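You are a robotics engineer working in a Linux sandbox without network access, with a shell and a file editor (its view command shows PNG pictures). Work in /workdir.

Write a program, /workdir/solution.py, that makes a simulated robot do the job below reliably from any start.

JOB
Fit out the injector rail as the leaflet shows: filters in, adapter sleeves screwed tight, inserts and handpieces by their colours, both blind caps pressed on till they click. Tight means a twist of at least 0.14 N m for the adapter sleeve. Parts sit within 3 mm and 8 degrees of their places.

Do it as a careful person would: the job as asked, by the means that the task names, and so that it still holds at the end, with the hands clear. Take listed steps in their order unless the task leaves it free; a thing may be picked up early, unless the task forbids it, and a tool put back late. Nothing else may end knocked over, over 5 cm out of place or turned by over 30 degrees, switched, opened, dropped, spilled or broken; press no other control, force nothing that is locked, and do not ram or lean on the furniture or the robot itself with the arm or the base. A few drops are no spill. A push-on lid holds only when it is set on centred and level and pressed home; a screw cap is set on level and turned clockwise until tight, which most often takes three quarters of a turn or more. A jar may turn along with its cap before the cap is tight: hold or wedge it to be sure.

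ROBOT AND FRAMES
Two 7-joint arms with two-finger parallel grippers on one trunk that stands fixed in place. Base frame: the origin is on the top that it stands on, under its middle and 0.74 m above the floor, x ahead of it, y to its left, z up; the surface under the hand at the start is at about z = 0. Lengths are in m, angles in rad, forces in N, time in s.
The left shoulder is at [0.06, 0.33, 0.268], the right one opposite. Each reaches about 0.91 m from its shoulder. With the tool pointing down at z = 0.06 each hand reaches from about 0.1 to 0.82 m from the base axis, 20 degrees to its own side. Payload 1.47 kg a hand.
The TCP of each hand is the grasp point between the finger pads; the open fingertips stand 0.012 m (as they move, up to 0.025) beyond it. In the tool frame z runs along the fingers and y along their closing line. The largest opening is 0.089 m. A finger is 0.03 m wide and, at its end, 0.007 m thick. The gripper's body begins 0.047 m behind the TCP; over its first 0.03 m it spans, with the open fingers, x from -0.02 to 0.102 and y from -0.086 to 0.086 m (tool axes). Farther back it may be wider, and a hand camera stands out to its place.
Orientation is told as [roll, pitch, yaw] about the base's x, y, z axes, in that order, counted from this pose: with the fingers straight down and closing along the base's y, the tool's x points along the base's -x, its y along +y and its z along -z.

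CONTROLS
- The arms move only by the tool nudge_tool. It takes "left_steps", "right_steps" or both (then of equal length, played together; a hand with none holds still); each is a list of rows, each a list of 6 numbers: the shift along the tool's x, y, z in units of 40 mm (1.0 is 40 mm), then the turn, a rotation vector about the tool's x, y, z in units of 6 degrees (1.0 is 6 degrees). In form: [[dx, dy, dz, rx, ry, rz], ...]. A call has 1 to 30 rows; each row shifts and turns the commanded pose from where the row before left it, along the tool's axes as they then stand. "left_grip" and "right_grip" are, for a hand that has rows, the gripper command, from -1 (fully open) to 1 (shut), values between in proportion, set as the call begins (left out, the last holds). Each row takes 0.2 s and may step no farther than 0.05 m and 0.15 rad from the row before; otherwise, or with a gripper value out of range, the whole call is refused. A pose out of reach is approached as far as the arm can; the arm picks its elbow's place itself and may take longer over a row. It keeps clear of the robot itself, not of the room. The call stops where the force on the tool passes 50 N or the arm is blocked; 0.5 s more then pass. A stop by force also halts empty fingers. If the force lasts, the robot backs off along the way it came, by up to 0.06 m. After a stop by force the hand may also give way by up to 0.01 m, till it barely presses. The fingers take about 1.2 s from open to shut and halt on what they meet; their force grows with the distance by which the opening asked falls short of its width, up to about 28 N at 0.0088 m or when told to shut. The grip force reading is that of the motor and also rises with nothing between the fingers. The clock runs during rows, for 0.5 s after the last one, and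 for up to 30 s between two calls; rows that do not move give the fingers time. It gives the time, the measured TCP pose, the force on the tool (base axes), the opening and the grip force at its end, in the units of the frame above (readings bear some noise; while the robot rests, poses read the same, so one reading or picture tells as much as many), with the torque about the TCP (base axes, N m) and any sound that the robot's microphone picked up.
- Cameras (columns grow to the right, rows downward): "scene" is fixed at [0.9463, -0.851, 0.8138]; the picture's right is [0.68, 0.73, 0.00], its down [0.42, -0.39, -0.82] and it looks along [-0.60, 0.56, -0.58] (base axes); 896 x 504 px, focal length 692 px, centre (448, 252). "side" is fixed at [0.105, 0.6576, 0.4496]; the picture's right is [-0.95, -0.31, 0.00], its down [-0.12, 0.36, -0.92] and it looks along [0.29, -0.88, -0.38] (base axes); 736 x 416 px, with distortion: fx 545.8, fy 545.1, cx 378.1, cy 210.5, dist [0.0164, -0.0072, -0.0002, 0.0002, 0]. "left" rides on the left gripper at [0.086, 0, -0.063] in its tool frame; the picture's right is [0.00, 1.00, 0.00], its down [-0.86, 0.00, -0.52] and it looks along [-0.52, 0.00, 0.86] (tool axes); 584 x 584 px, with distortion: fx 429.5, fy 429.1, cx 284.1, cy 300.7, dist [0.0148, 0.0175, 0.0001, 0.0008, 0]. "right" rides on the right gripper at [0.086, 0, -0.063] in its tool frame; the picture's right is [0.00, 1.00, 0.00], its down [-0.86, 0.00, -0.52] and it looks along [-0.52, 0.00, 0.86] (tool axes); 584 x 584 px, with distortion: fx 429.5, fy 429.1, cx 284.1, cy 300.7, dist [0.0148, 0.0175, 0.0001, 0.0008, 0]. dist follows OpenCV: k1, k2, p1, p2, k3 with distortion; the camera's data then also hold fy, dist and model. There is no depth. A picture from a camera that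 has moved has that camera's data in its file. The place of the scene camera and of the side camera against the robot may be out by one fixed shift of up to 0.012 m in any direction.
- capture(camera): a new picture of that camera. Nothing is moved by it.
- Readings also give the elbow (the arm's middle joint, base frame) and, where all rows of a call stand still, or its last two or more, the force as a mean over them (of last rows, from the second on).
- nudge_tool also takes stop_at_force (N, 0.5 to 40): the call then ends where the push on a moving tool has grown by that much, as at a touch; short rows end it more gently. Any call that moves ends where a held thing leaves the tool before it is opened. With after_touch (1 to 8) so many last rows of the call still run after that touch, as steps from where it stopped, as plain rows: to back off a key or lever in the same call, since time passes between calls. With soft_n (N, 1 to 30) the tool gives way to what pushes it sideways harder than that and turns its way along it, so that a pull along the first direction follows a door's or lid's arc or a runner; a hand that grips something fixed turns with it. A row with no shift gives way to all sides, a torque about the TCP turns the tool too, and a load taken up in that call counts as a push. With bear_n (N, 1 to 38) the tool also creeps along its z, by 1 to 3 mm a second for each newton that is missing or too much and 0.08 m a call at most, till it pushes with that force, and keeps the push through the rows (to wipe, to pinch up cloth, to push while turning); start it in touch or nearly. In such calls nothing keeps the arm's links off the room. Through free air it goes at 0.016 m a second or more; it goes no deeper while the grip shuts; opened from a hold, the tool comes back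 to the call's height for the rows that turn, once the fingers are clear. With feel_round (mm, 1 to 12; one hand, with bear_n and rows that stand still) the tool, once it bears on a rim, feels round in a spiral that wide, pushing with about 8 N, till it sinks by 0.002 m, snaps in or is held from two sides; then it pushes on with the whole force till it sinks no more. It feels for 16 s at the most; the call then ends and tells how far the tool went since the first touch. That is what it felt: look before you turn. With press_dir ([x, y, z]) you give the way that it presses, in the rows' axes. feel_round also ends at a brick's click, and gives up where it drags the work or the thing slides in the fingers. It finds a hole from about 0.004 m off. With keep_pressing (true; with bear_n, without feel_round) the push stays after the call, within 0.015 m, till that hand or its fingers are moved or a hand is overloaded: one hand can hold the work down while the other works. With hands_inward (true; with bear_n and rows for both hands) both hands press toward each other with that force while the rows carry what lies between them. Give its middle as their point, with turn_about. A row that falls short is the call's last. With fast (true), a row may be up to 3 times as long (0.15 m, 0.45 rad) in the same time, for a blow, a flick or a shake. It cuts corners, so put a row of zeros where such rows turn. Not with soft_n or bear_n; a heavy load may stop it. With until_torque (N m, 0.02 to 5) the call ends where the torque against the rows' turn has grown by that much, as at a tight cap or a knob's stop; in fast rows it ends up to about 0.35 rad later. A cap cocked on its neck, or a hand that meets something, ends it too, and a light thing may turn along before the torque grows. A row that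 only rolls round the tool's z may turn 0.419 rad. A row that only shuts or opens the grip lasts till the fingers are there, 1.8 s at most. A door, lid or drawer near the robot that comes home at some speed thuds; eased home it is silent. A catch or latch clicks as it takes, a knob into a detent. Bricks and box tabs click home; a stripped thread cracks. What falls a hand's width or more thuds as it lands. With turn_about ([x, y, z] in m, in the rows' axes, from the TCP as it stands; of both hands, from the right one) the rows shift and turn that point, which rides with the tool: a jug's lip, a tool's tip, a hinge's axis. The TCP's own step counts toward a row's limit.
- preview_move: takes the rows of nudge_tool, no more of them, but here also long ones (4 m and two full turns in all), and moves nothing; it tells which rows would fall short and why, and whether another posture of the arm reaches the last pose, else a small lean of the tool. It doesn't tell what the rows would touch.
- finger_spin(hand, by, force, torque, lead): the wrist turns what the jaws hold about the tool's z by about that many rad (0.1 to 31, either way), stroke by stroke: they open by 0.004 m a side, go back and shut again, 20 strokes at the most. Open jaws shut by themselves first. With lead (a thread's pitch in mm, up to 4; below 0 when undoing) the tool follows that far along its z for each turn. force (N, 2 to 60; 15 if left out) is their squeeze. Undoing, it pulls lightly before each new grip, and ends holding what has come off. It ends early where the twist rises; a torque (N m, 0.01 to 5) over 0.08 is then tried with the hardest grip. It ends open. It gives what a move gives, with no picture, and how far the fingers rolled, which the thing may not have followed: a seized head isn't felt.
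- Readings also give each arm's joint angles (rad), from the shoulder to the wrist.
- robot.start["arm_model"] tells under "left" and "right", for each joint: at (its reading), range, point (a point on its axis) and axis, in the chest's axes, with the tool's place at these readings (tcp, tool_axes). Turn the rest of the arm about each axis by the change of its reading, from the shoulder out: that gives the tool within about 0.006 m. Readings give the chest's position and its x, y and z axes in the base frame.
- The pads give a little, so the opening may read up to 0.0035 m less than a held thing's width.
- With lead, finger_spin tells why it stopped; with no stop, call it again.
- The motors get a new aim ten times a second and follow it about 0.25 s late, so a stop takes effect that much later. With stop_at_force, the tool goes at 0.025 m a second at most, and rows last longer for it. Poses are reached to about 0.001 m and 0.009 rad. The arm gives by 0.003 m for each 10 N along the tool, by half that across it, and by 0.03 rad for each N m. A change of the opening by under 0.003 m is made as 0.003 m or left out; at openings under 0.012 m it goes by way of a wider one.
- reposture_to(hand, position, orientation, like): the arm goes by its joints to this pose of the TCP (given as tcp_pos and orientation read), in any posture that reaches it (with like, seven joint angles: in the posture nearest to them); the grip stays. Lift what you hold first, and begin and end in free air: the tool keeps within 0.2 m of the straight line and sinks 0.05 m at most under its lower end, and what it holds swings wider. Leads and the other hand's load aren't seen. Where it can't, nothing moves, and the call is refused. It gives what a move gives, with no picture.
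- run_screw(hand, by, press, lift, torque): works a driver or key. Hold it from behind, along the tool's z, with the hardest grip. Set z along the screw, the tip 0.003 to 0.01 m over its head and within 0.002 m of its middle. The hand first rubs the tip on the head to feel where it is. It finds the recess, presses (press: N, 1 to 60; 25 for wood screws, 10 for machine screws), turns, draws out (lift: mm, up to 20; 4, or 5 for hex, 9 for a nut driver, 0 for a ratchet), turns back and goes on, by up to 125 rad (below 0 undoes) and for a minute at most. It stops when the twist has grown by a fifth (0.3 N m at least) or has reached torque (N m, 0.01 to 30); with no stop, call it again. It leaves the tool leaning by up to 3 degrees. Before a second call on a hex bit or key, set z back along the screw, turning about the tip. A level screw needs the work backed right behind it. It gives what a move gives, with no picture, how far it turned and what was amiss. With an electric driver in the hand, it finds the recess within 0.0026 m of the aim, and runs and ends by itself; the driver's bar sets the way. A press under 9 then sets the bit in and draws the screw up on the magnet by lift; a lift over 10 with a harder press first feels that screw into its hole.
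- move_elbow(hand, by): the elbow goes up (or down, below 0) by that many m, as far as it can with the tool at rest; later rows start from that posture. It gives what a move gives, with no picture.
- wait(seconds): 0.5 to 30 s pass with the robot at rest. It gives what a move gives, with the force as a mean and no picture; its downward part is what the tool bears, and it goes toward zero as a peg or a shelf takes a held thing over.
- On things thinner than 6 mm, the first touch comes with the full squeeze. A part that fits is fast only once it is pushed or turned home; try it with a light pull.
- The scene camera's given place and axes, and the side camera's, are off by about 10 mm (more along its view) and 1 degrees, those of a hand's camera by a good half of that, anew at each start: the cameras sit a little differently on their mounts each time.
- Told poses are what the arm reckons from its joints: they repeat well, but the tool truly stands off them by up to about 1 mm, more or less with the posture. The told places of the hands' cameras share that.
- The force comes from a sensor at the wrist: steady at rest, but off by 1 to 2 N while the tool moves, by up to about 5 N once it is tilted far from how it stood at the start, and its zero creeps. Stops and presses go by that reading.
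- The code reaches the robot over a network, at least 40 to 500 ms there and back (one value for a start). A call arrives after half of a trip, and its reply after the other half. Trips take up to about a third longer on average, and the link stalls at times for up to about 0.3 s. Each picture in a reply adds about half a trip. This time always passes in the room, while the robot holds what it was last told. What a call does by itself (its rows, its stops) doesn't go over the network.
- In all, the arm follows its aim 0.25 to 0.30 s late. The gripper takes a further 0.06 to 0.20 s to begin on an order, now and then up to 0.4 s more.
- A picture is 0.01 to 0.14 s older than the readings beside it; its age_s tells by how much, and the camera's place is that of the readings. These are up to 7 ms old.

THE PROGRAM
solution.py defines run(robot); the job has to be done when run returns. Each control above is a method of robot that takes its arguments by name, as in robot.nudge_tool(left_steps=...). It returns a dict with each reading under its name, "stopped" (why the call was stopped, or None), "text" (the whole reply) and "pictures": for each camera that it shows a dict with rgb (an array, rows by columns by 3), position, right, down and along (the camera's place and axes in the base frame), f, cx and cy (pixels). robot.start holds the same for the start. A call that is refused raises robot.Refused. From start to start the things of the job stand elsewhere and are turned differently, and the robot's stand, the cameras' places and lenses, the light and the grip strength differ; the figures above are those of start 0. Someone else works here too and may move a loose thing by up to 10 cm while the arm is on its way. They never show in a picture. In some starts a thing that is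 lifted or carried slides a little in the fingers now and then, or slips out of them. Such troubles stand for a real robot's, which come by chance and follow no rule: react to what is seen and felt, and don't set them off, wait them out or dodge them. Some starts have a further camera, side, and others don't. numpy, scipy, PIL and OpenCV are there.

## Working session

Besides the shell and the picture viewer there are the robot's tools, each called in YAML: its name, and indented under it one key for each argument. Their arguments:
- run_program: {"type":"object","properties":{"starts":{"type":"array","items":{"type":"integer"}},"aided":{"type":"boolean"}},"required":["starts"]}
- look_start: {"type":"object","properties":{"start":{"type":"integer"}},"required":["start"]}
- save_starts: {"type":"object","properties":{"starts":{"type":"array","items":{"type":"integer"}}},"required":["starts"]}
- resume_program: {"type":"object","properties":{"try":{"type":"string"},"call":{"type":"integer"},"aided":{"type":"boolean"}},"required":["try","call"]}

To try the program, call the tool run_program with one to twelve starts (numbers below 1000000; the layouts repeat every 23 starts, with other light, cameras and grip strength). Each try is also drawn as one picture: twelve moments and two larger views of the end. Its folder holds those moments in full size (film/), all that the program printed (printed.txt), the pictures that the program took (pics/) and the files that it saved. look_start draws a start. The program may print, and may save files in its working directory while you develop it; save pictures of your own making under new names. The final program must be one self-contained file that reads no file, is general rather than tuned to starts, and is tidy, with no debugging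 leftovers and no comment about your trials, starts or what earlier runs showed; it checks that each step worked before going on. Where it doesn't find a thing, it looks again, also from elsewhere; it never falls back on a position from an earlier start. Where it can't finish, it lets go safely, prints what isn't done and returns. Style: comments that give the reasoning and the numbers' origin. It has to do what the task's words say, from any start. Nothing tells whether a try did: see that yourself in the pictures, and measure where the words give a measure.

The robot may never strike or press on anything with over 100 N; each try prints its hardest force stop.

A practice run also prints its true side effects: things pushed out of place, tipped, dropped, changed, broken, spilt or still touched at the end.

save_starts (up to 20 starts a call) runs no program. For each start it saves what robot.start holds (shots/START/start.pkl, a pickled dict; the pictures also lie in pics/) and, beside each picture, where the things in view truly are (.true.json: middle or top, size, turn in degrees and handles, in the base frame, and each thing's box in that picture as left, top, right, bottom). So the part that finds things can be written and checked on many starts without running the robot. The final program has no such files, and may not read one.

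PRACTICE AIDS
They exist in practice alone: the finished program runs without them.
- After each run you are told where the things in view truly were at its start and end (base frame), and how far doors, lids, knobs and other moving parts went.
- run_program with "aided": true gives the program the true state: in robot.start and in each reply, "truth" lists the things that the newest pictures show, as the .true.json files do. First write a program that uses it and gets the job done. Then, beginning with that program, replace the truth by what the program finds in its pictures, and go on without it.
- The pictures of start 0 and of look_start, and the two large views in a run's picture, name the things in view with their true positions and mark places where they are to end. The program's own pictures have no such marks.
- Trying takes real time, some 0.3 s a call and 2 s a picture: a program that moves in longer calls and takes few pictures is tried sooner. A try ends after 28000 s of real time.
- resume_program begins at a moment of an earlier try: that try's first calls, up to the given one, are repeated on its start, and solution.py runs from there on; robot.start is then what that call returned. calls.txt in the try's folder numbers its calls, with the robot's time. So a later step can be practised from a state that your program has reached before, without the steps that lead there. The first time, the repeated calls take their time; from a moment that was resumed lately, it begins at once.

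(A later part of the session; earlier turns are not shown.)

```bash
cd /workdir && cat src/c_view.py src/d_find.py
```

```text
# ---------------------------------------------------------------------------------------------
# Pictures
# ---------------------------------------------------------------------------------------------

def slopes(rgb, scale=1.0):
    """Edge direction as a doubled angle (cos, sin), near length 1 on any clear edge and near 0 elsewhere.

    Steel is brighter or darker than its background by turns, so only the direction is of use.
    Slopes under 0.03 of the bench's brightness per pixel are mostly grain.
    """
    dx, dy = cv2.Sobel(rgb, -1, 1, 0) * (scale / 8), cv2.Sobel(rgb, -1, 0, 1) * (scale / 8)
    xx, yy, xy = (dx * dx).mean(2), (dy * dy).mean(2), (dx * dy).mean(2)
    return np.dstack([xx - yy, 2 * xy]) / (xx + yy + 0.03 ** 2)[..., None]


class View:
    """A hand camera's picture, freed of distortion and colour cast, with the hand's pose and opening."""

    def __init__(self, picture, hand, width, mount):
        self.hand, self.width = hand, width
        self.screens = []   # blocks of known things, which hide what lies behind them
        self.lens = np.array([[picture["f"], 0, picture["cx"]],
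                              [0, picture.get("fy", picture["f"]), picture["cy"]], [0, 0, 1]], float)
        self.size = np.array(picture["rgb"].shape[1::-1])
        maps = cv2.initUndistortRectifyMap(self.lens, np.array(picture.get("dist", np.zeros(5)), float), None,
                                           self.lens, tuple(self.size.tolist()), cv2.CV_32FC1)
        rgb = cv2.remap(picture["rgb"].astype(np.float32), *maps, cv2.INTER_CUBIC, borderMode=cv2.BORDER_REPLICATE)
        # Above the fingers the picture is mostly grey bench, which sets the white and the unit of brightness.
        rgb = np.maximum(rgb, 1)
        self.rgb = rgb / np.median(rgb[:self.size[1] * 2 // 3].reshape(-1, 3), axis=0)
        smooth = cv2.GaussianBlur(self.rgb, (0, 0), 0.8)
        self.grey = smooth.mean(2)
        self.slopes = {blur: cv2.GaussianBlur(slopes(smooth), (0, 0), blur) for blur in (0.5, 1.5, 3)}
        hue, saturation, value = cv2.split(cv2.cvtColor(smooth, cv2.COLOR_RGB2HSV))
        # The parts' colours are saturated to 0.4 or more, the tooth block's to 0.3, and the filters' cream to 0.12.
        self.tinted = (saturation > 0.24) & (saturation * value > 0.1)
        vivid = (saturation > 0.38) & (saturation * value > 0.12)
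        self.colours = {name: vivid & (abs((hue - h + 180) % 360 - 180) < 22) for name, h in HUES.items()}
        self.set_mount(mount)

    def set_mount(self, mount):
        """Takes the camera's pose in the tool frame, and marks the pixels that the fingers leave clear."""
        self.pose = self.hand @ mount
        self.pos = self.pose[:3, 3]
        self.from_base, self.from_tool = inv(self.pose), inv(mount)
        y, z = self.width / 2, tip_depth(self.width)
        plate = grid([-0.016, 0.016], [y, y + 0.007], [z - 0.0015, -0.04])
        block = grid([-0.012, 0.011], [y, y + 0.016], [z - 0.011, -0.045])
        link = np.vstack([grid([-0.012, 0.016], [y, y + 0.022], [z - 0.035]), grid([0.016], [y, y + 0.055], [-0.045])])
        clear = np.ones(self.size[::-1], np.uint8)
        for corners in (plate, block, link):
            for side in (-1, 1):
                pixels = self.pixels(apply(self.from_tool, corners * [1, side, 1]))
                cv2.fillConvexPoly(clear, cv2.convexHull(pixels.astype(np.int32)), 0)
        self.clear = cv2.erode(clear, np.ones((5, 5)), borderValue=0) > 0

    def pixels(self, in_camera):
        scaled = in_camera @ self.lens.T
        return scaled[..., :2] / np.maximum(scaled[..., 2:], 1e-3)

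    def project(self, points):
        return self.pixels(apply(self.from_base, points))

    def rays(self, pixels):
        rays = np.c_[pixels, np.ones(len(pixels))] @ inv(self.lens).T @ self.pose[:3, :3].T
        return rays / norm(rays, axis=1, keepdims=True)

    def on_level(self, pixel, z):
        ray = self.rays([pixel])[0]
        return self.pos + ray * (z - self.pos[2]) / min(ray[2], -0.05)

    def sample(self, image, pixels):
        index = np.clip(np.rint(pixels), 0, self.size - 1).astype(int)
        return image[index[..., 1], index[..., 0]]

    def frames(self, points):
        """For each point, whether it lies in the picture and clear of the fingers."""
        return self.sample(self.clear, self.project(points))

    def shows(self, points):
        """For each point, whether it is in clear sight."""
        return self.frames(points) & (clearance(np.linspace(points, self.pos, 50, axis=1), self.screens) > 0)

    def at(self, image, points):
        """The image's values at those of the points that are in clear sight."""
        return self.sample(image, self.project(points))[self.shows(points)]

    def trace(self, to_camera, points, tangents):
        """Pixels and pixel normals of an outline."""
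        pixels = self.pixels(apply(to_camera, points))
        along = self.pixels(apply(to_camera, points + 1e-4 * tangents)) - pixels
        along /= norm(along, axis=1, keepdims=True) + 1e-12
        return pixels, np.c_[-along[:, 1], along[:, 0]]

    def support(self, pixels, normals, blur):
        """How well the picture's edges run across these normals at these pixels, from -1 to 1."""
        doubled = np.c_[normals[:, 0] ** 2 - normals[:, 1] ** 2, 2 * normals[:, 0] * normals[:, 1]]
        return (self.sample(self.slopes[blur], pixels) * doubled).sum(-1)

    def edges(self, pixels, normals, reach):
        """The best edge within reach pixels across an outline: where it is, and whether it is clear."""
        steps = np.arange(-reach - 2, reach + 2.01, 0.5)
        across = pixels[:, None] + steps[:, None] * normals[:, None]
        along = (normals[:, ::-1] * [1, -1])[:, None]
        profile = np.mean([cv2.remap(self.rgb, (across + k * along).astype(np.float32), None, cv2.INTER_LINEAR,
                                     borderMode=cv2.BORDER_REPLICATE) for k in (-1.5, 0, 1.5)], axis=0)
        slope = np.sqrt((ndimage.gaussian_filter1d(2 * profile, 1.4, axis=1, order=1) ** 2).mean(2))
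        before, here, after = slope[:, 3:-5], slope[:, 4:-4], slope[:, 5:-3]
        peaks = here * (here >= before) * (here >= after)
        best = np.arange(len(pixels)), np.argmax(peaks * np.exp(-0.5 * (steps[4:-4] / reach) ** 2), axis=1)
        vertex = 0.5 * (before - after)[best] / ((before - 2 * here + after)[best] - 1e-9)
        offset = steps[4:-4][best[1]] + 0.5 * np.clip(vertex, -1, 1)
        inside = ((pixels > 4) & (pixels < self.size - 5)).all(1)
        return pixels + offset[:, None] * normals, inside & (peaks[best] > 0.025)

    def matches(self, z, patterns, size, least, centre=None, span=0.36):
        """Where edges on the level z follow one of the patterns: (strength, middle, which one), strongest first.

        A pattern gives, for places x, y up to size from its middle, the doubled angle of the edge's normal as a
        complex number, and 0 where it has no edge.
        """
        pixel = (self.pos[2] - z) / self.lens[0, 0]
        cell = max(0.0004, 0.75 * pixel)
        centre = self.on_level(self.size / 2, z) if centre is None else centre
        corner, count = centre[:2] - span, int(2 * span / cell) + 1
        to_picture = self.lens @ self.from_base[:3] @ [[cell, 0, corner[0]], [0, cell, corner[1]], [0, 0, z], [0, 0, 1]]
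        plan = cv2.warpPerspective(self.rgb, to_picture, (count, count), borderMode=cv2.BORDER_REPLICATE,
                                   flags=cv2.INTER_LINEAR | cv2.WARP_INVERSE_MAP)
        cos, sin = cv2.split(slopes(cv2.GaussianBlur(plan, (0, 0), 0.5 * pixel / cell), pixel / cell))
        half = int(size / cell) + 2
        y, x = np.mgrid[-half:half + 1, -half:half + 1] * cell
        kernels = [kernel / abs(kernel).sum() for kernel in (pattern(x, y, cell) for pattern in patterns)]
        each = np.array([cv2.filter2D(cos, -1, kernel.real) + cv2.filter2D(sin, -1, kernel.imag) for kernel in kernels])
        match, found = each.max(0), []
        for i, j in np.argwhere(((match >= cv2.dilate(match, np.ones((half, half)))) & (match > least))[3:-3, 3:-3]):
            patch = match[i:i + 7, j:j + 7]
            row, column = ndimage.center_of_mass(np.maximum(patch - 0.85 * patch[3, 3], 0))
            middle = np.r_[corner + cell * np.array([j + column, i + row]), z]
            if self.frames(middle + circle(size)).mean() > 0.8:
                found.append((float(patch[3, 3]), middle, each[:, i + 3, j + 3].argmax()))
        return sorted(found, key=lambda match: -match[0])

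    def rings(self, z, inner, outer, least, *where):
        """The middles of level rings at height z with edges between two radii, strongest first."""
        def ring(x, y, cell):
            r = np.hypot(x, y)
            return np.clip(np.minimum(r - inner, outer - r) / cell + 0.5, 0, 1) * np.exp(2j * np.arctan2(y, x))

        return [middle for _, middle, _ in self.matches(z, [ring], outer, least, *where)]

    def blobs(self, mask, z, smallest, largest):
        """Middles, taken at height z, of the mask's patches whose area lies between two sizes (m^2)."""
        _, _, stats, middles = cv2.connectedComponentsWithStats((mask & self.clear).astype(np.uint8))
        for area, middle in zip(stats[1:, cv2.CC_STAT_AREA], middles[1:]):
            point = self.on_level(middle, z)
            depth = apply(self.from_base, point)[2]
            if smallest < area * (depth / self.lens[0, 0]) ** 2 < largest and norm(point - self.pos) < 0.65:
                yield point


# ---------------------------------------------------------------------------------------------
# Finding things in pictures
# ---------------------------------------------------------------------------------------------

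def face_of(view, part):
    """Points that show the part's own colour: on the end that is up, or on the near side of its middle."""
    kind = part.kind
    if kind is HANDPIECE or part.stance == LYING:
        eye = apply(inv(part.pose), view.pos)[:2]
        near = circle(1.0)[:, :2] @ eye >= 0.6 * norm(eye)
        return np.vstack([circle(min(kind.radius, 0.01), kind.middle + z)[near] for z in (-0.003, 0, 0.003)])
    if part.stance == UPENDED:
        return circle(0.6 * kind.radius, 0.002)
    return circle(kind.radius * (0.85 if kind is INSERT else 0.6), kind.height)


def colour_support(view, part, poses):
    """For a coloured part in each of these like poses, the share of its face that shows its colour.

    Bare steel follows a handpiece's band, which tells it from the insert under it, so colour there counts against it.
    """
    def share(points):
        return view.sample(view.colours[part.colour], view.project([apply(pose, points) for pose in poses])).mean(1)

    face = face_of(view, part)
    return share(face) - (part.kind is HANDPIECE) * share(face + 0.012 * UP)


def marking_support(view, kind, poses):
    """For a part in each of these like poses, how well its streaks show, and how well its grooves."""
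    support = []
    for points, tangents in markings(kind, apply(inv(poses[0]), view.pos)):
        _, normals = view.trace(view.from_base @ poses[0], points, tangents)
        support.append(view.support(view.project([apply(pose, points) for pose in poses]), normals, 1.5).mean(1))
    return np.array(support).reshape(-1, len(poses))


def fit_part(view, part, moved, spread, trials=None, above=-1.0):
    """The part with its outline laid onto the picture's edges; its score is the share of the outline that fits.

    moved(x) is its pose for a few free numbers x, which are 0 for the pose it has and likely to lie within
    spread of that. The best of the trials for x is the start. The outline counts from z = above up.
    """
    x = np.zeros(len(spread))
    for reach in (3, 2, 1.5) if trials is None else (None, 3, 2, 1.5):
        points, tangents = part_outline(part.kind, apply(inv(moved(x)), view.pos))
        shown = view.shows(apply(moved(x), points)) & (points[:, 2] > above)
        points, tangents = points[shown], tangents[shown]
        if len(points) < max(10, 0.3 * len(shown)):
            return part.at(part.pose)
        pixels, normals = view.trace(view.from_base @ moved(x), points, tangents)
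        if reach is None:
            poses = [moved(trial) for trial in trials]
            merit = view.support(view.project([apply(pose, points) for pose in poses]), normals, 1.5).mean(1)
            if part.colour:
                merit += colour_support(view, part, poses)
            elif part.stance == LYING:
                merit += 0.3 * marking_support(view, part.kind, poses).sum(0)
            x = trials[merit.argmax()]
            continue
        found, clear = view.edges(pixels, normals, reach)

        def misfit(y):
            return ((view.project(apply(moved(y), points)) - found) * normals).sum(1)[clear]

        # Neighbouring points err alike, so the outline counts as eight measurements, each good to half a pixel.
        weight = np.sqrt(8 / len(points))
        x = least_squares(lambda y: np.r_[weight * np.arctan(misfit(y) / 0.5), y / spread], x, x_scale=spread).x
    pixels, normals = view.trace(view.from_base @ moved(x), points, tangents)
    fits = (abs(misfit(x)) < 1) & (view.support(pixels, normals, 0.5)[clear] > 0.2)
    return Part(part.kind, part.colour, moved(x), float(fits.sum() / len(points)))


def darker(view, part, inner, outer, z):
    """How bright a small circle across the part's axis is against a wider one."""
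    inside, outside = (view.sample(view.grey, view.project(apply(part.pose, circle(r, z)))) for r in (inner, outer))
    return np.percentile(inside, 5) / np.percentile(outside, 25)


def bore_shows(view, sleeve):
    """Whether a standing sleeve's bore shows dark in its floor; it does to 25 or 35 degrees off the axis."""
    return darker(view, sleeve, 0.0015, 0.006, 0.028 if sleeve.stance == UPRIGHT else 0.025) < 0.6


def coloured_like(view, part):
    """Whether the picture's colours at the part's place are those of its kind."""
    kind, face = part.kind, apply(part.pose, face_of(view, part))
    grey = view.at(view.grey, face)
    if len(grey) <= 0.3 * len(face):
        return False
    if kind is HANDPIECE:   # from a steep angle only half of the band shows, but on the rail an empty insert gives 0.7
        return colour_support(view, part, [part.pose])[0] > (0.8 if part.pos[2] > 0.05 else 0.35)
    if kind is INSERT:
        return view.at(view.colours[part.colour], face).mean() > 0.8
    if view.at(view.tinted, face).mean() > 0.3:
        return False
    if kind is CAP:     # where the rail's shade fills the picture, all else comes out brighter
        round_it = view.sample(view.grey, view.project(part.mark + circle(0.024)))
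        return np.percentile(grey, 90) < 0.5 * max(1, np.percentile(round_it, 60))
    if kind is FILTER and part.stance == LYING:
        red, _, blue = view.at(view.rgb, face).mean(0)
        return grey.mean() > 0.75 and red > 1.04 * blue     # it is cream: 8 % redder than the bench
    if kind is FILTER:
        return np.percentile(grey, 10) > 0.75
    if part.stance == LYING:    # its knurls show, except within 40 degrees of its axis
        end_on = abs(part.pose[:3, 2] @ (view.pos - part.mark)) > 0.77 * norm(view.pos - part.mark)
        return marking_support(view, kind, [part.pose])[0, 0] > 0.15 or (end_on and part.score > 0.45)
    rim = view.at(view.grey, part.pos * [1, 1, 0] + circle(0.0148, part.mark[2] + kind.middle))
    # Its rim mirrors the room and is mostly bright; with a good outline it need only be lighter than a cap.
    return len(rim) > 10 and np.percentile(rim, 75) > (0.45 if part.score > 0.5 else 0.65)


def looks_like(view, part):
    """Whether the part's outline fits well enough and its colours are right."""
    needed = 0.45
    if part.kind is SLEEVE and part.stance == LYING and marking_support(view, SLEEVE, [part.pose])[0, 0] > 0.45:
        needed = 0.15    # its sides mirror the bench and vanish against it, but nothing else has such clear knurls
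    elif part.kind is SLEEVE and (part.stance == LYING or bore_shows(view, part)):
        needed = 0.3     # its steel may hardly stand out from the bench
    elif part.kind is HANDPIECE and part.stance == UPRIGHT and part.pos[2] < 0.002:
        needed = 0.38    # and so may a handpiece's foot
    elif part.kind is CAP and part.mark[2] < 0.02:
        needed = 0.75    # on the grey bench it shows nearly all of its outline, other black things up to 0.7 of it
    elif part.kind is INSERT and part.stance != UPRIGHT:
        needed = 0.6     # an outline that is turned wrongly fits up to that
    return part.score >= needed and coloured_like(view, part)


def locate(view, part, within):
    """The part as this picture shows it, if it is within that distance of where it is thought to be; or None."""
    kind = part.kind
    step = max(0.001, 1.5 * norm(part.mark - view.pos) / view.lens[0, 0])
    span = np.linspace(-within, within, 1 + 2 * int(np.ceil(within / step)))
    if part.stance == LYING:
        seen = fit_lying(view, part, span)
    else:
        hidden = -1     # the height up to which it is sunk in its holder or its seat
        if part.stance == UPRIGHT and part.pos[2] > 0.002:
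            hidden = kind.sunk if part.pos[2] < 0.02 else 0 if kind in (SLEEVE, CAP) else kind.mouth - kind.seat
        seen = fit_part(view, part, lambda x: frame([*x, 0]) @ part.pose, [0.01, 0.01], grid(span, span), hidden)
    return seen if looks_like(view, seen) else None


def fit_lying(view, part, span):
    """A part most often lies flat, but a handpiece may be propped on something and an insert rest on its flange."""
    # Its ends show well from afar, and it rolls only sideways, so its place along its axis is known to 0.008.
    kind, along = part.kind, span[abs(span) < 0.0085]

    def moved(x):
        shift, turn, tilt, lift = np.r_[x[:2], 0], x[2], *np.r_[x[3:], 0, 0][:2]
        mark = view.on_level(view.project(apply(frame(part.mark, UP * part.heading), shift)), kind.radius + lift)
        return tilted(kind, mark, part.heading + turn, kind.slope + tilt)

    seen = other = fit_part(view, part, moved, [0.01, 0.01, 0.2], grid(along, span, [-0.12, 0, 0.12]))
    if seen.score < 0.6 and kind is HANDPIECE:
        trials = grid(along[::2], span[::2], [-0.1, 0, 0.1], [-0.4, -0.2, 0, 0.2, 0.4], [0.008, 0.016, 0.024, 0.032])
        other = fit_part(view, part, moved, [0.01, 0.01, 0.2, 0.3, 0.02], trials)
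    elif seen.score < 0.7 and kind is INSERT:
        other = fit_part(view, part, moved, [0.01, 0.01, 0.2, 0.3], grid(along, span, [-0.12, 0, 0.12], [-kind.slope]))
    return other if other.score > seen.score + 0.2 else seen


def either_way_up(view, part, within):
    """As locate, for a part that may have fallen and be the other way round from what is thought."""
    def merit(way):
        if way.stance == LYING:
            return way.score + marking_support(view, way.kind, [way.pose]).sum()
        if way.kind is CAP:     # both ways have one outline, but the hole is darker than the rim
            return (darker(view, way, 0.005, 0.012, CAP.height * (way.stance == UPRIGHT)) - 0.65) * way.stance
        return way.score

    seen = locate(view, part, within)
    if part.kind in (FILTER, HANDPIECE):    # the one is alike at both ends, the other is not mistaken
        return seen
    other = locate(view, part.on_bench(part.mark, part.heading + np.pi, -part.stance), within)
    return other if other and (not seen or merit(other) > merit(seen) + 0.05) else seen


def see_held(view, part):
    """The held part as it sits now: it may have slid between the pads or swung about them."""
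    pads = view.hand @ frame(apply(inv(view.hand) @ part.pose, UP * part.kind.reach))

    def moved(x):
        return pads @ frame([x[0], 0, 0], [0, x[2], 0]) @ inv(pads) @ part.pose @ frame(-UP * x[1])

    unmoved = fit_part(view, part, moved, [0.0005, 0.001, 0.02])
    trials = grid(np.arange(-0.004, 0.0041, 0.001), np.arange(-0.006, 0.4 * part.kind.height, 0.001), [-0.12, 0, 0.12])
    slid = fit_part(view, part, moved, [0.001, 0.02, 0.05], trials)
    # What it was when the fingers closed on it is known better than a picture tells, unless that no longer fits.
    return slid if slid.score > max(unmoved.score + 0.25, 0.6) else part


def standing(view, kind, colour, middle, within):
    """The part that stands at this mark, in its holder or on the bench; or None.

    A holder is dark grey round it and the bench light grey: teeth and printed pictures have neither.
    """
    radius, top = {FILTER: (0.012, 0.012), HANDPIECE: (0.018, 0.03)}.get(kind, (0.024, 0.0))
    places = [(kind.rest, top, view.grey < 0.72), (0, 0, view.grey > 0.72)] if kind.sunk else [(0, 0, True)]
    for rest, level, fitting in places:
        point = view.on_level(view.project(middle), middle[2] + rest - kind.rest) * [1, 1, 0]
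        round_it = view.at(fitting & ~view.tinted, point + circle(radius, level))
        if len(round_it) > 20 and round_it.mean() > 0.55:
            return locate(view, Part(kind, colour, frame(point + UP * rest)), within)
    return None


def lying_handpiece(view, colour, middle):
    """The handpiece that lies on its side with its band at this mark, or None."""
    middle = view.on_level(view.project(middle), HANDPIECE.radius)
    poses = [tilted(HANDPIECE, middle, heading, 0) for heading in np.radians(np.arange(0, 360, 3))]
    # Streaks of light run along its steel, which reaches twice as far beyond the band one way as the other.
    support = [marking_support(view, HANDPIECE, [pose]).mean() for pose in poses]
    return locate(view, Part(HANDPIECE, colour, poses[np.argmax(support)]), 0.003) if max(support) > 0.25 else None


def seen_from_above(view, part):
    """The pose of an upright handpiece right under the camera: a bent one's glinting head sticks out over its body."""
    back = np.array([point for point in circle(0.0097, 0.04) if point[0] > -0.005])
    points, tangents = strokes([[(-0.003, y, 0.105), (-0.016, y, 0.105)] for y in (-0.005, 0.005)], 0.0005)
    points, tangents = np.vstack([points, back]), np.vstack([tangents, np.cross(UP, back) / 0.0097])
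    head = grid(np.linspace(-0.014, -0.003, 6), np.linspace(-0.003, 0.003, 4), [0.105])
    glints = cv2.GaussianBlur(norm(view.slopes[0.5], axis=2), (0, 0), 1)
    shifts, matches = grid(*[np.linspace(-0.005, 0.005, 21)] * 2, [0])[:, None], []
    for heading in np.radians(np.arange(0, 360, 2)):
        pose = frame(part.pos, UP * heading)
        _, normals = view.trace(view.from_base @ pose, points, tangents)
        merit = (view.support(view.project(apply(pose, points) + shifts), normals, 1.5).mean(1)
                 + 0.5 * view.sample(glints, view.project(apply(pose, head) + shifts)).mean(1))
        matches.append((merit.max(), frame(shifts[merit.argmax(), 0]) @ pose))
    return max(matches, key=lambda match: match[0])[1]


def best_of(parts):
    return max(filter(None, parts), key=lambda part: part.score, default=None)


def find_parts(view):
    """All parts that wait in this picture. The least ring strengths lie between those of parts and of look-alikes."""
    parts = [standing(view, SLEEVE, "", middle, 0.002) for middle in view.rings(0.0418, 0.0128, 0.0162, 0.4)
             if bore_shows(view, Part(SLEEVE, "", frame(middle * [1, 1, 0])))]
    parts += [standing(view, CAP, "", middle, 0.006) for middle in view.rings(0.012, 0.0125, 0.015, 0.2)]
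    parts += [standing(view, FILTER, "", middle, 0.002) for middle in view.rings(0.027, 0.0045, 0.0065, 0.7)]
    for colour, mask in view.colours.items():
        parts += [standing(view, INSERT, colour, middle, 0.006) for middle in view.blobs(mask, 0.018, 2e-4, 15e-4)]
        for middle in view.blobs(mask, 0.043, 2e-5, 3.5e-4):
            # Only the band's near side shows, so an upright axis lies about 7 mm behind the patch.
            away = (middle - view.pos) * [1, 1, 0]
            parts.append(best_of([standing(view, HANDPIECE, colour, middle + 0.007 * away / norm(away), 0.006),
                                  lying_handpiece(view, colour, middle)]))
    return [part for part in parts if part]


def find_fallen(view, kind, colour):
    """The short parts of this sort that lie on their side or stand on their head, within 0.25 of the camera's foot."""
    sort, headings, where = Part(kind, colour, np.eye(4)), np.radians(np.arange(0, 180, 15)), (view.pos, 0.25)
    patterns = [lying_pattern(kind, heading) for heading in headings]
    # The pattern tells the heading of a long part; a squat one looks much the same across as along.
    guesses = [sort.on_bench(middle, heading, LYING)
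               for _, middle, k in view.matches(1.3 * kind.radius, patterns, kind.height / 2 + 0.007, 0.2, *where)
               for heading in (headings[k:k + 1] if kind.height > 2 * kind.radius else headings)]
    if kind is not FILTER:
        guesses += [sort.on_bench(middle, 0, UPENDED)
                    for middle in view.rings(kind.height, 0.7 * kind.radius, kind.radius, 0.2, *where)]
    # Model teeth and the corners of their block have bright colour round them.
    found = filter(None, [either_way_up(view, guess, 0.006) for guess in guesses if coloured_like(view, guess)
                          and view.sample(view.tinted, view.project(guess.mark + circle(0.026))).mean() < 0.3])
    return [part for part in found if kind is not SLEEVE or part.stance == LYING or bore_shows(view, part)]


def bare(view, spots, radius):
    """For each spot, whether the picture shows nothing but plain bench that far round it."""
    disc = grid(*[np.linspace(-radius, radius, 21)] * 2, [0])
    pixels = view.project(spots[:, None] + disc[norm(disc, axis=1) <= radius])
    plain = view.clear & ~view.tinted & (view.grey > 0.65) & (norm(view.slopes[1.5], axis=2) < 0.35)
    return view.sample(plain, pixels).all(1) & view.shows(spots) & (norm(spots - view.pos, axis=1) < 0.55)
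```

```bash
cd /workdir && cat dev/t79.py dev/t28.py dev/t75.py tmp/ed.py dev/drop.sh dev/resume.py; ls dev runs | head -150; nproc; free -g
```

```text
from v3 import *
ims=[]
def around(run,lo,hi,pt,who,k=1,size=0.14):
    V,G=runviews(run,lambda l:lo<l['n']<hi and who in l['who'])
    V=[v for v in V if v.frames(np.array([pt]))[0]]
    V.sort(key=lambda v:apart(v.pos,np.array(pt)))
    for v in V[:k]:
        u=v.project(np.array(pt)); sc=330/(size/norm(v.pos-pt)*430)
        im=cv2.getRectSubPix(show(v,[u],sc),(330,330),tuple(map(float,u*sc))); cv2.putText(im,f'{run[-3:]} {v.n}',(2,12),0,0.4,(0,255,255),1); ims.append(im)
def out(w=4):
    while len(ims)%w: ims.append(ims[0]*0)
    cv2.imwrite('/workdir/tmp/m0.png',np.vstack([np.hstack(ims[i:i+w]) for i in range(0,len(ims),w)]))
if __name__=='__main__':
    around('033_start118',4016,4040,[0.27,-0.45,0.01],'look_closely')
    around('033_start118',3948,3977,[0.385,-0.37,0.03],'look_closely',size=0.18)
    around('033_start118',440,526,[0.235,-0.304,0.01],'look_from',2)
    around('033_start118',1900,2000,[0.314,-0.37,0.015],'look_from')
    around('033_start122',63,110,[0.36,0.05,0.01],'look_from',2,size=0.3)
    around('033_start122',3356,3368,[0.437,-0.22,0.01],'look_closely',size=0.18)
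    out()
from v3 import *
import v3
def bench_of(run,n=None):
    G=load(f'/workdir/runs/{run}/log.pkl'); s=int(run.split('start')[1])
    class R: start=load(f'/workdir/shots/{s%23}/start.pkl')
    J=Job(R); B=J.bench; S=G['snaps'][max(G['snaps']) if n is None else n]; B.rail=G['rail']
    K = {k.name: k for k in (FILTER, SLEEVE, CAP, INSERT, HANDPIECE)}; P = lambda ps: [Part(K[k], c, p, s) for k, c, p, s in ps]
    B.loose, B.fitted, B.holders, B.boards, B.clearings = P(S['loose']), P(S['fitted']), S['holders'], S['boards'], (S['clearings'] if isinstance(S['clearings'],set) else set())
    B.ports = {a: S['ports'][a.side] for a in J.arms}
    for a in J.arms: a.mount=G['mounts'][a.side]
    return J,B
if __name__=='__main__':
    J,B=bench_of('015_start103')
    V,G=runviews('015_start103',lambda l:l['n'] in (140,152))
    for v in V:
        B.screened(v,B.loose); print(v.pos,[round(float(clearance(np.array([v.pos]),[b])),4) for b in B.boards])
        for h in (79,79.5,80,80.3,81):
            p=Part(HANDPIECE,'red',lying_pose(np.array([0.4038,-0.0785,0.0095]),np.radians(h)))
            r=locate(v,p,0.008); print(v.n,h,v.shows(apply(p.pose,part_points(HANDPIECE))).mean(),r and (r.mark,r.score))
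from t28 import *
def plain_views(run,ref):
    """views of a run without log, with the mounts and offsets of another run of that start"""
    G=load(f'/workdir/runs/{ref}/log.pkl'); off={}
    for l,f in zip(G['views'],picfiles(ref)): off[l['side']]=l['hand'][:3,:3].T@(np.array(json.load(open(f+'.json'))['position'])-l['hand'][:3,3])
    out=[]
    for f in sorted(glob.glob(f'/workdir/runs/{run}/pics/*.png'),key=lambda f:int(f.split('/')[-1].split('_')[0])):
        n,side=f.split('/')[-1][:-4].split('_'); n=int(n)
        if n==0: continue
        def make(f=f,side=side,n=n,w=WIDEST):
            p=pic(f[:-4]); h=np.eye(4); h[:3,:3]=Rotation.from_matrix(np.c_[p['right'],p['down'],p['along']]@CAMERA[:3,:3].T).as_matrix(); h[:3,3]=p['position']-h[:3,:3]@off[side]
            v=View(p,h,w,G['mounts'][side]); v.n=n; v.side=side; return v
        out.append((n,make))
    return out
if __name__=='__main__':
    J,B=bench_of('031_start160',10); B.wanted={INSERT,HANDPIECE}; B.loose=[p for p in B.loose if p.kind in B.wanted and str(p)!='red insert']
    fmt=lambda p:f'<{p} {p.mark} {p.score:.2f} {p.stance}>'
    for n,make in plain_views('030_start160','031_start160'):
        if n==358 or 598<n<700:
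            v=make(w=0.046)
            if v.pos[2]<0.3: print(n,'close',v.side,v.hand[:3,3],round(np.degrees(yaw_of(v.hand))),round(np.degrees(np.arcsin(v.hand[2,0])))); continue
            old=list(B.loose); B.note(v)
            if old!=B.loose: print(n,v.side,'+',*[fmt(p) for p in B.loose if p not in old],'-',*[fmt(p) for p in old if p not in B.loose])
def sub(path, old, new):
    path='/workdir/src/'+path.removesuffix('.py')+'.py'; s=open(path).read(); assert s.count(old)==1, (path, s.count(old), old[:70]); open(path,'w').write(s.replace(old,new))
def between(path, a, b, new):
    path='/workdir/src/'+path.removesuffix('.py')+'.py'; s=open(path).read(); i=s.index(a); j=s.index(b,i) if b else len(s); open(path,'w').write(s[:i]+new+s[j:])
#!/bin/bash
# drop.sh SEED 'dict(filter=0.5,...)'
cd /workdir; ./build.sh >/dev/null; echo "SEED, DROP = $1, $2" >> solution.py; cat dev/dropper.py >> solution.py
"""resume.py RUN NFITTED body.py : dev solution that restores a job's state from a run's log and runs body(job)."""
import sys,pickle,base64,subprocess,zlib,os
sys.path.insert(0,'/workdir/dev')
RUN,n,body=sys.argv[1],int(sys.argv[2]),open(sys.argv[3]).read()
G=pickle.load(open(f'/workdir/runs/{RUN}/log.pkl','rb')); s=int(RUN.split('start')[1])
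st=pickle.load(open(f'/workdir/shots/{s%23}/start.pkl','rb'))
snap=G.get('snaps',{}).get(n); cache=f'/workdir/tmp/snap_{RUN}_{n}.pkl'
if snap is None and os.path.exists(cache): snap=pickle.load(open(cache,'rb'))
if snap is None:
    from t17 import *
    J,B=surveyed(RUN)
    for k,c,p in steps[:n]:
        part=B.waiting(k,c)[0]; B.loose.remove(part); B.fitted.append(B.seated(J.arms[0],k,c,p))
        if not k.sunk: B.clearings.append(part.pos)
    P = lambda ps: [(p.kind.name, p.colour, p.pose.copy(), p.score) for p in ps]
    snap=dict(loose=P(B.loose), fitted=P(B.fitted), holders=B.holders, boards=B.boards, clearings=list(B.clearings), ports={a.side: p.copy() for a, p in B.ports.items()})
    pickle.dump(snap,open(cache,'wb'))
print('call',snap.get('call'))
state=dict(rail=G['rail'],mounts=G['mounts'],start={k:st[k] for k in ('arm_model','chest position')},snap=snap)
subprocess.run('/workdir/build.sh',stdout=subprocess.DEVNULL,cwd='/workdir')
open('/workdir/solution.py','a').write(f'''
import base64 as _b64, zlib as _zl
_S = _pickle.loads(_zl.decompress(_b64.b64decode({base64.b64encode(zlib.compress(pickle.dumps(state)))!r})))
{body}
def _run(robot):
    robot.start = {{**_S['start'], **robot.start}}
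    if 'left_tcp_pos' not in robot.start: robot.start.update(robot.wait(seconds=0.5))
    J = Job(robot); B = J.bench; B.rail = _S['rail']; J.colours = ['red', 'blue', 'green', 'yellow']
    for a in J.arms: a.mount = _S['mounts'][a.side]
    J.arm = min(J.arms, key=lambda a: abs(a.pose[1, 3] + 0.0))
    middle = list(enumerate(J.colours, start=1))
    J.steps = [(FILTER, "", p) for p, _ in middle] + [(SLEEVE, "", p) for p, _ in middle] + [(CAP, "", 0), (CAP, "", 5)] + [(k, c, p) for k in (INSERT, HANDPIECE) for p, c in middle]
    _restore(J, _S['snap']); J.done = dict(zip(J.steps, B.fitted))
    body(J)
''')
dev:
ba1.py
brief.sh
cam0.py
cut.sh
drop.sh
dropper.py
dropper2.py
e1.py
e2.py
e3.py
e4.py
e5.py
e6.py
e7.py
fing1.py
grips.py
lib0.py
lib1.py
ov.py
pics.py
rdrop.sh
resume.py
rub.py
show.py
t1.py
t10.py
t11.py
t12.py
t13.py
t14.py
t15.py
t16.py
t17.py
t18.py
t19.py
t2.py
t20.py
t21.py
t22.py
t23.py
t24.py
t25.py
t26.py
t27.py
t28.py
t29.py
t3.py
t30.py
t31.py
t32.py
t33.py
t4.py
t40.py
t41.py
t42.py
t43.py
t44.py
t45.py
t46.py
t47.py
t48.py
t49.py
t5.py
t50.py
t51.py
t52.py
t53.py
t54.py
t55.py
t56.py
t57.py
t58.py
t59.py
t6.py
t60.py
t61.py
t62.py
t63.py
t64.py
t65.py
t66.py
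t67.py
t68.py
t69.py
t7.py
t70.py
t71.py
t72.py
t73.py
t74.py
t75.py
t76.py
t77.py
t78.py
t79.py
t8.py
t9.py
tail.py
touch.py
v1.py
v2.py
v3.py

runs:
003_start0
004_start0
005_start0
006_start0
007_start0
008_start0
009_start1
009_start10
009_start13
009_start15
009_start19
009_start2
009_start22
009_start3
009_start5
009_start7
010_start0
010_start13
010_start17
010_start22
010_start5
010_start8
011_start0
011_start5
012_start101
012_start102
012_start103
012_start104
012_start105
012_start106
012_start107
012_start114
013_start103
014_start103
015_start103
016_start102
016_start114
017_start101
017_start105
017_start107
018_start102
018_start114
019_start101
019_start103
019_start104
2
               total        used        free      shared  buff/cache   available
Mem:               3           0           3           0           0           3
Swap:              0           0           0
```

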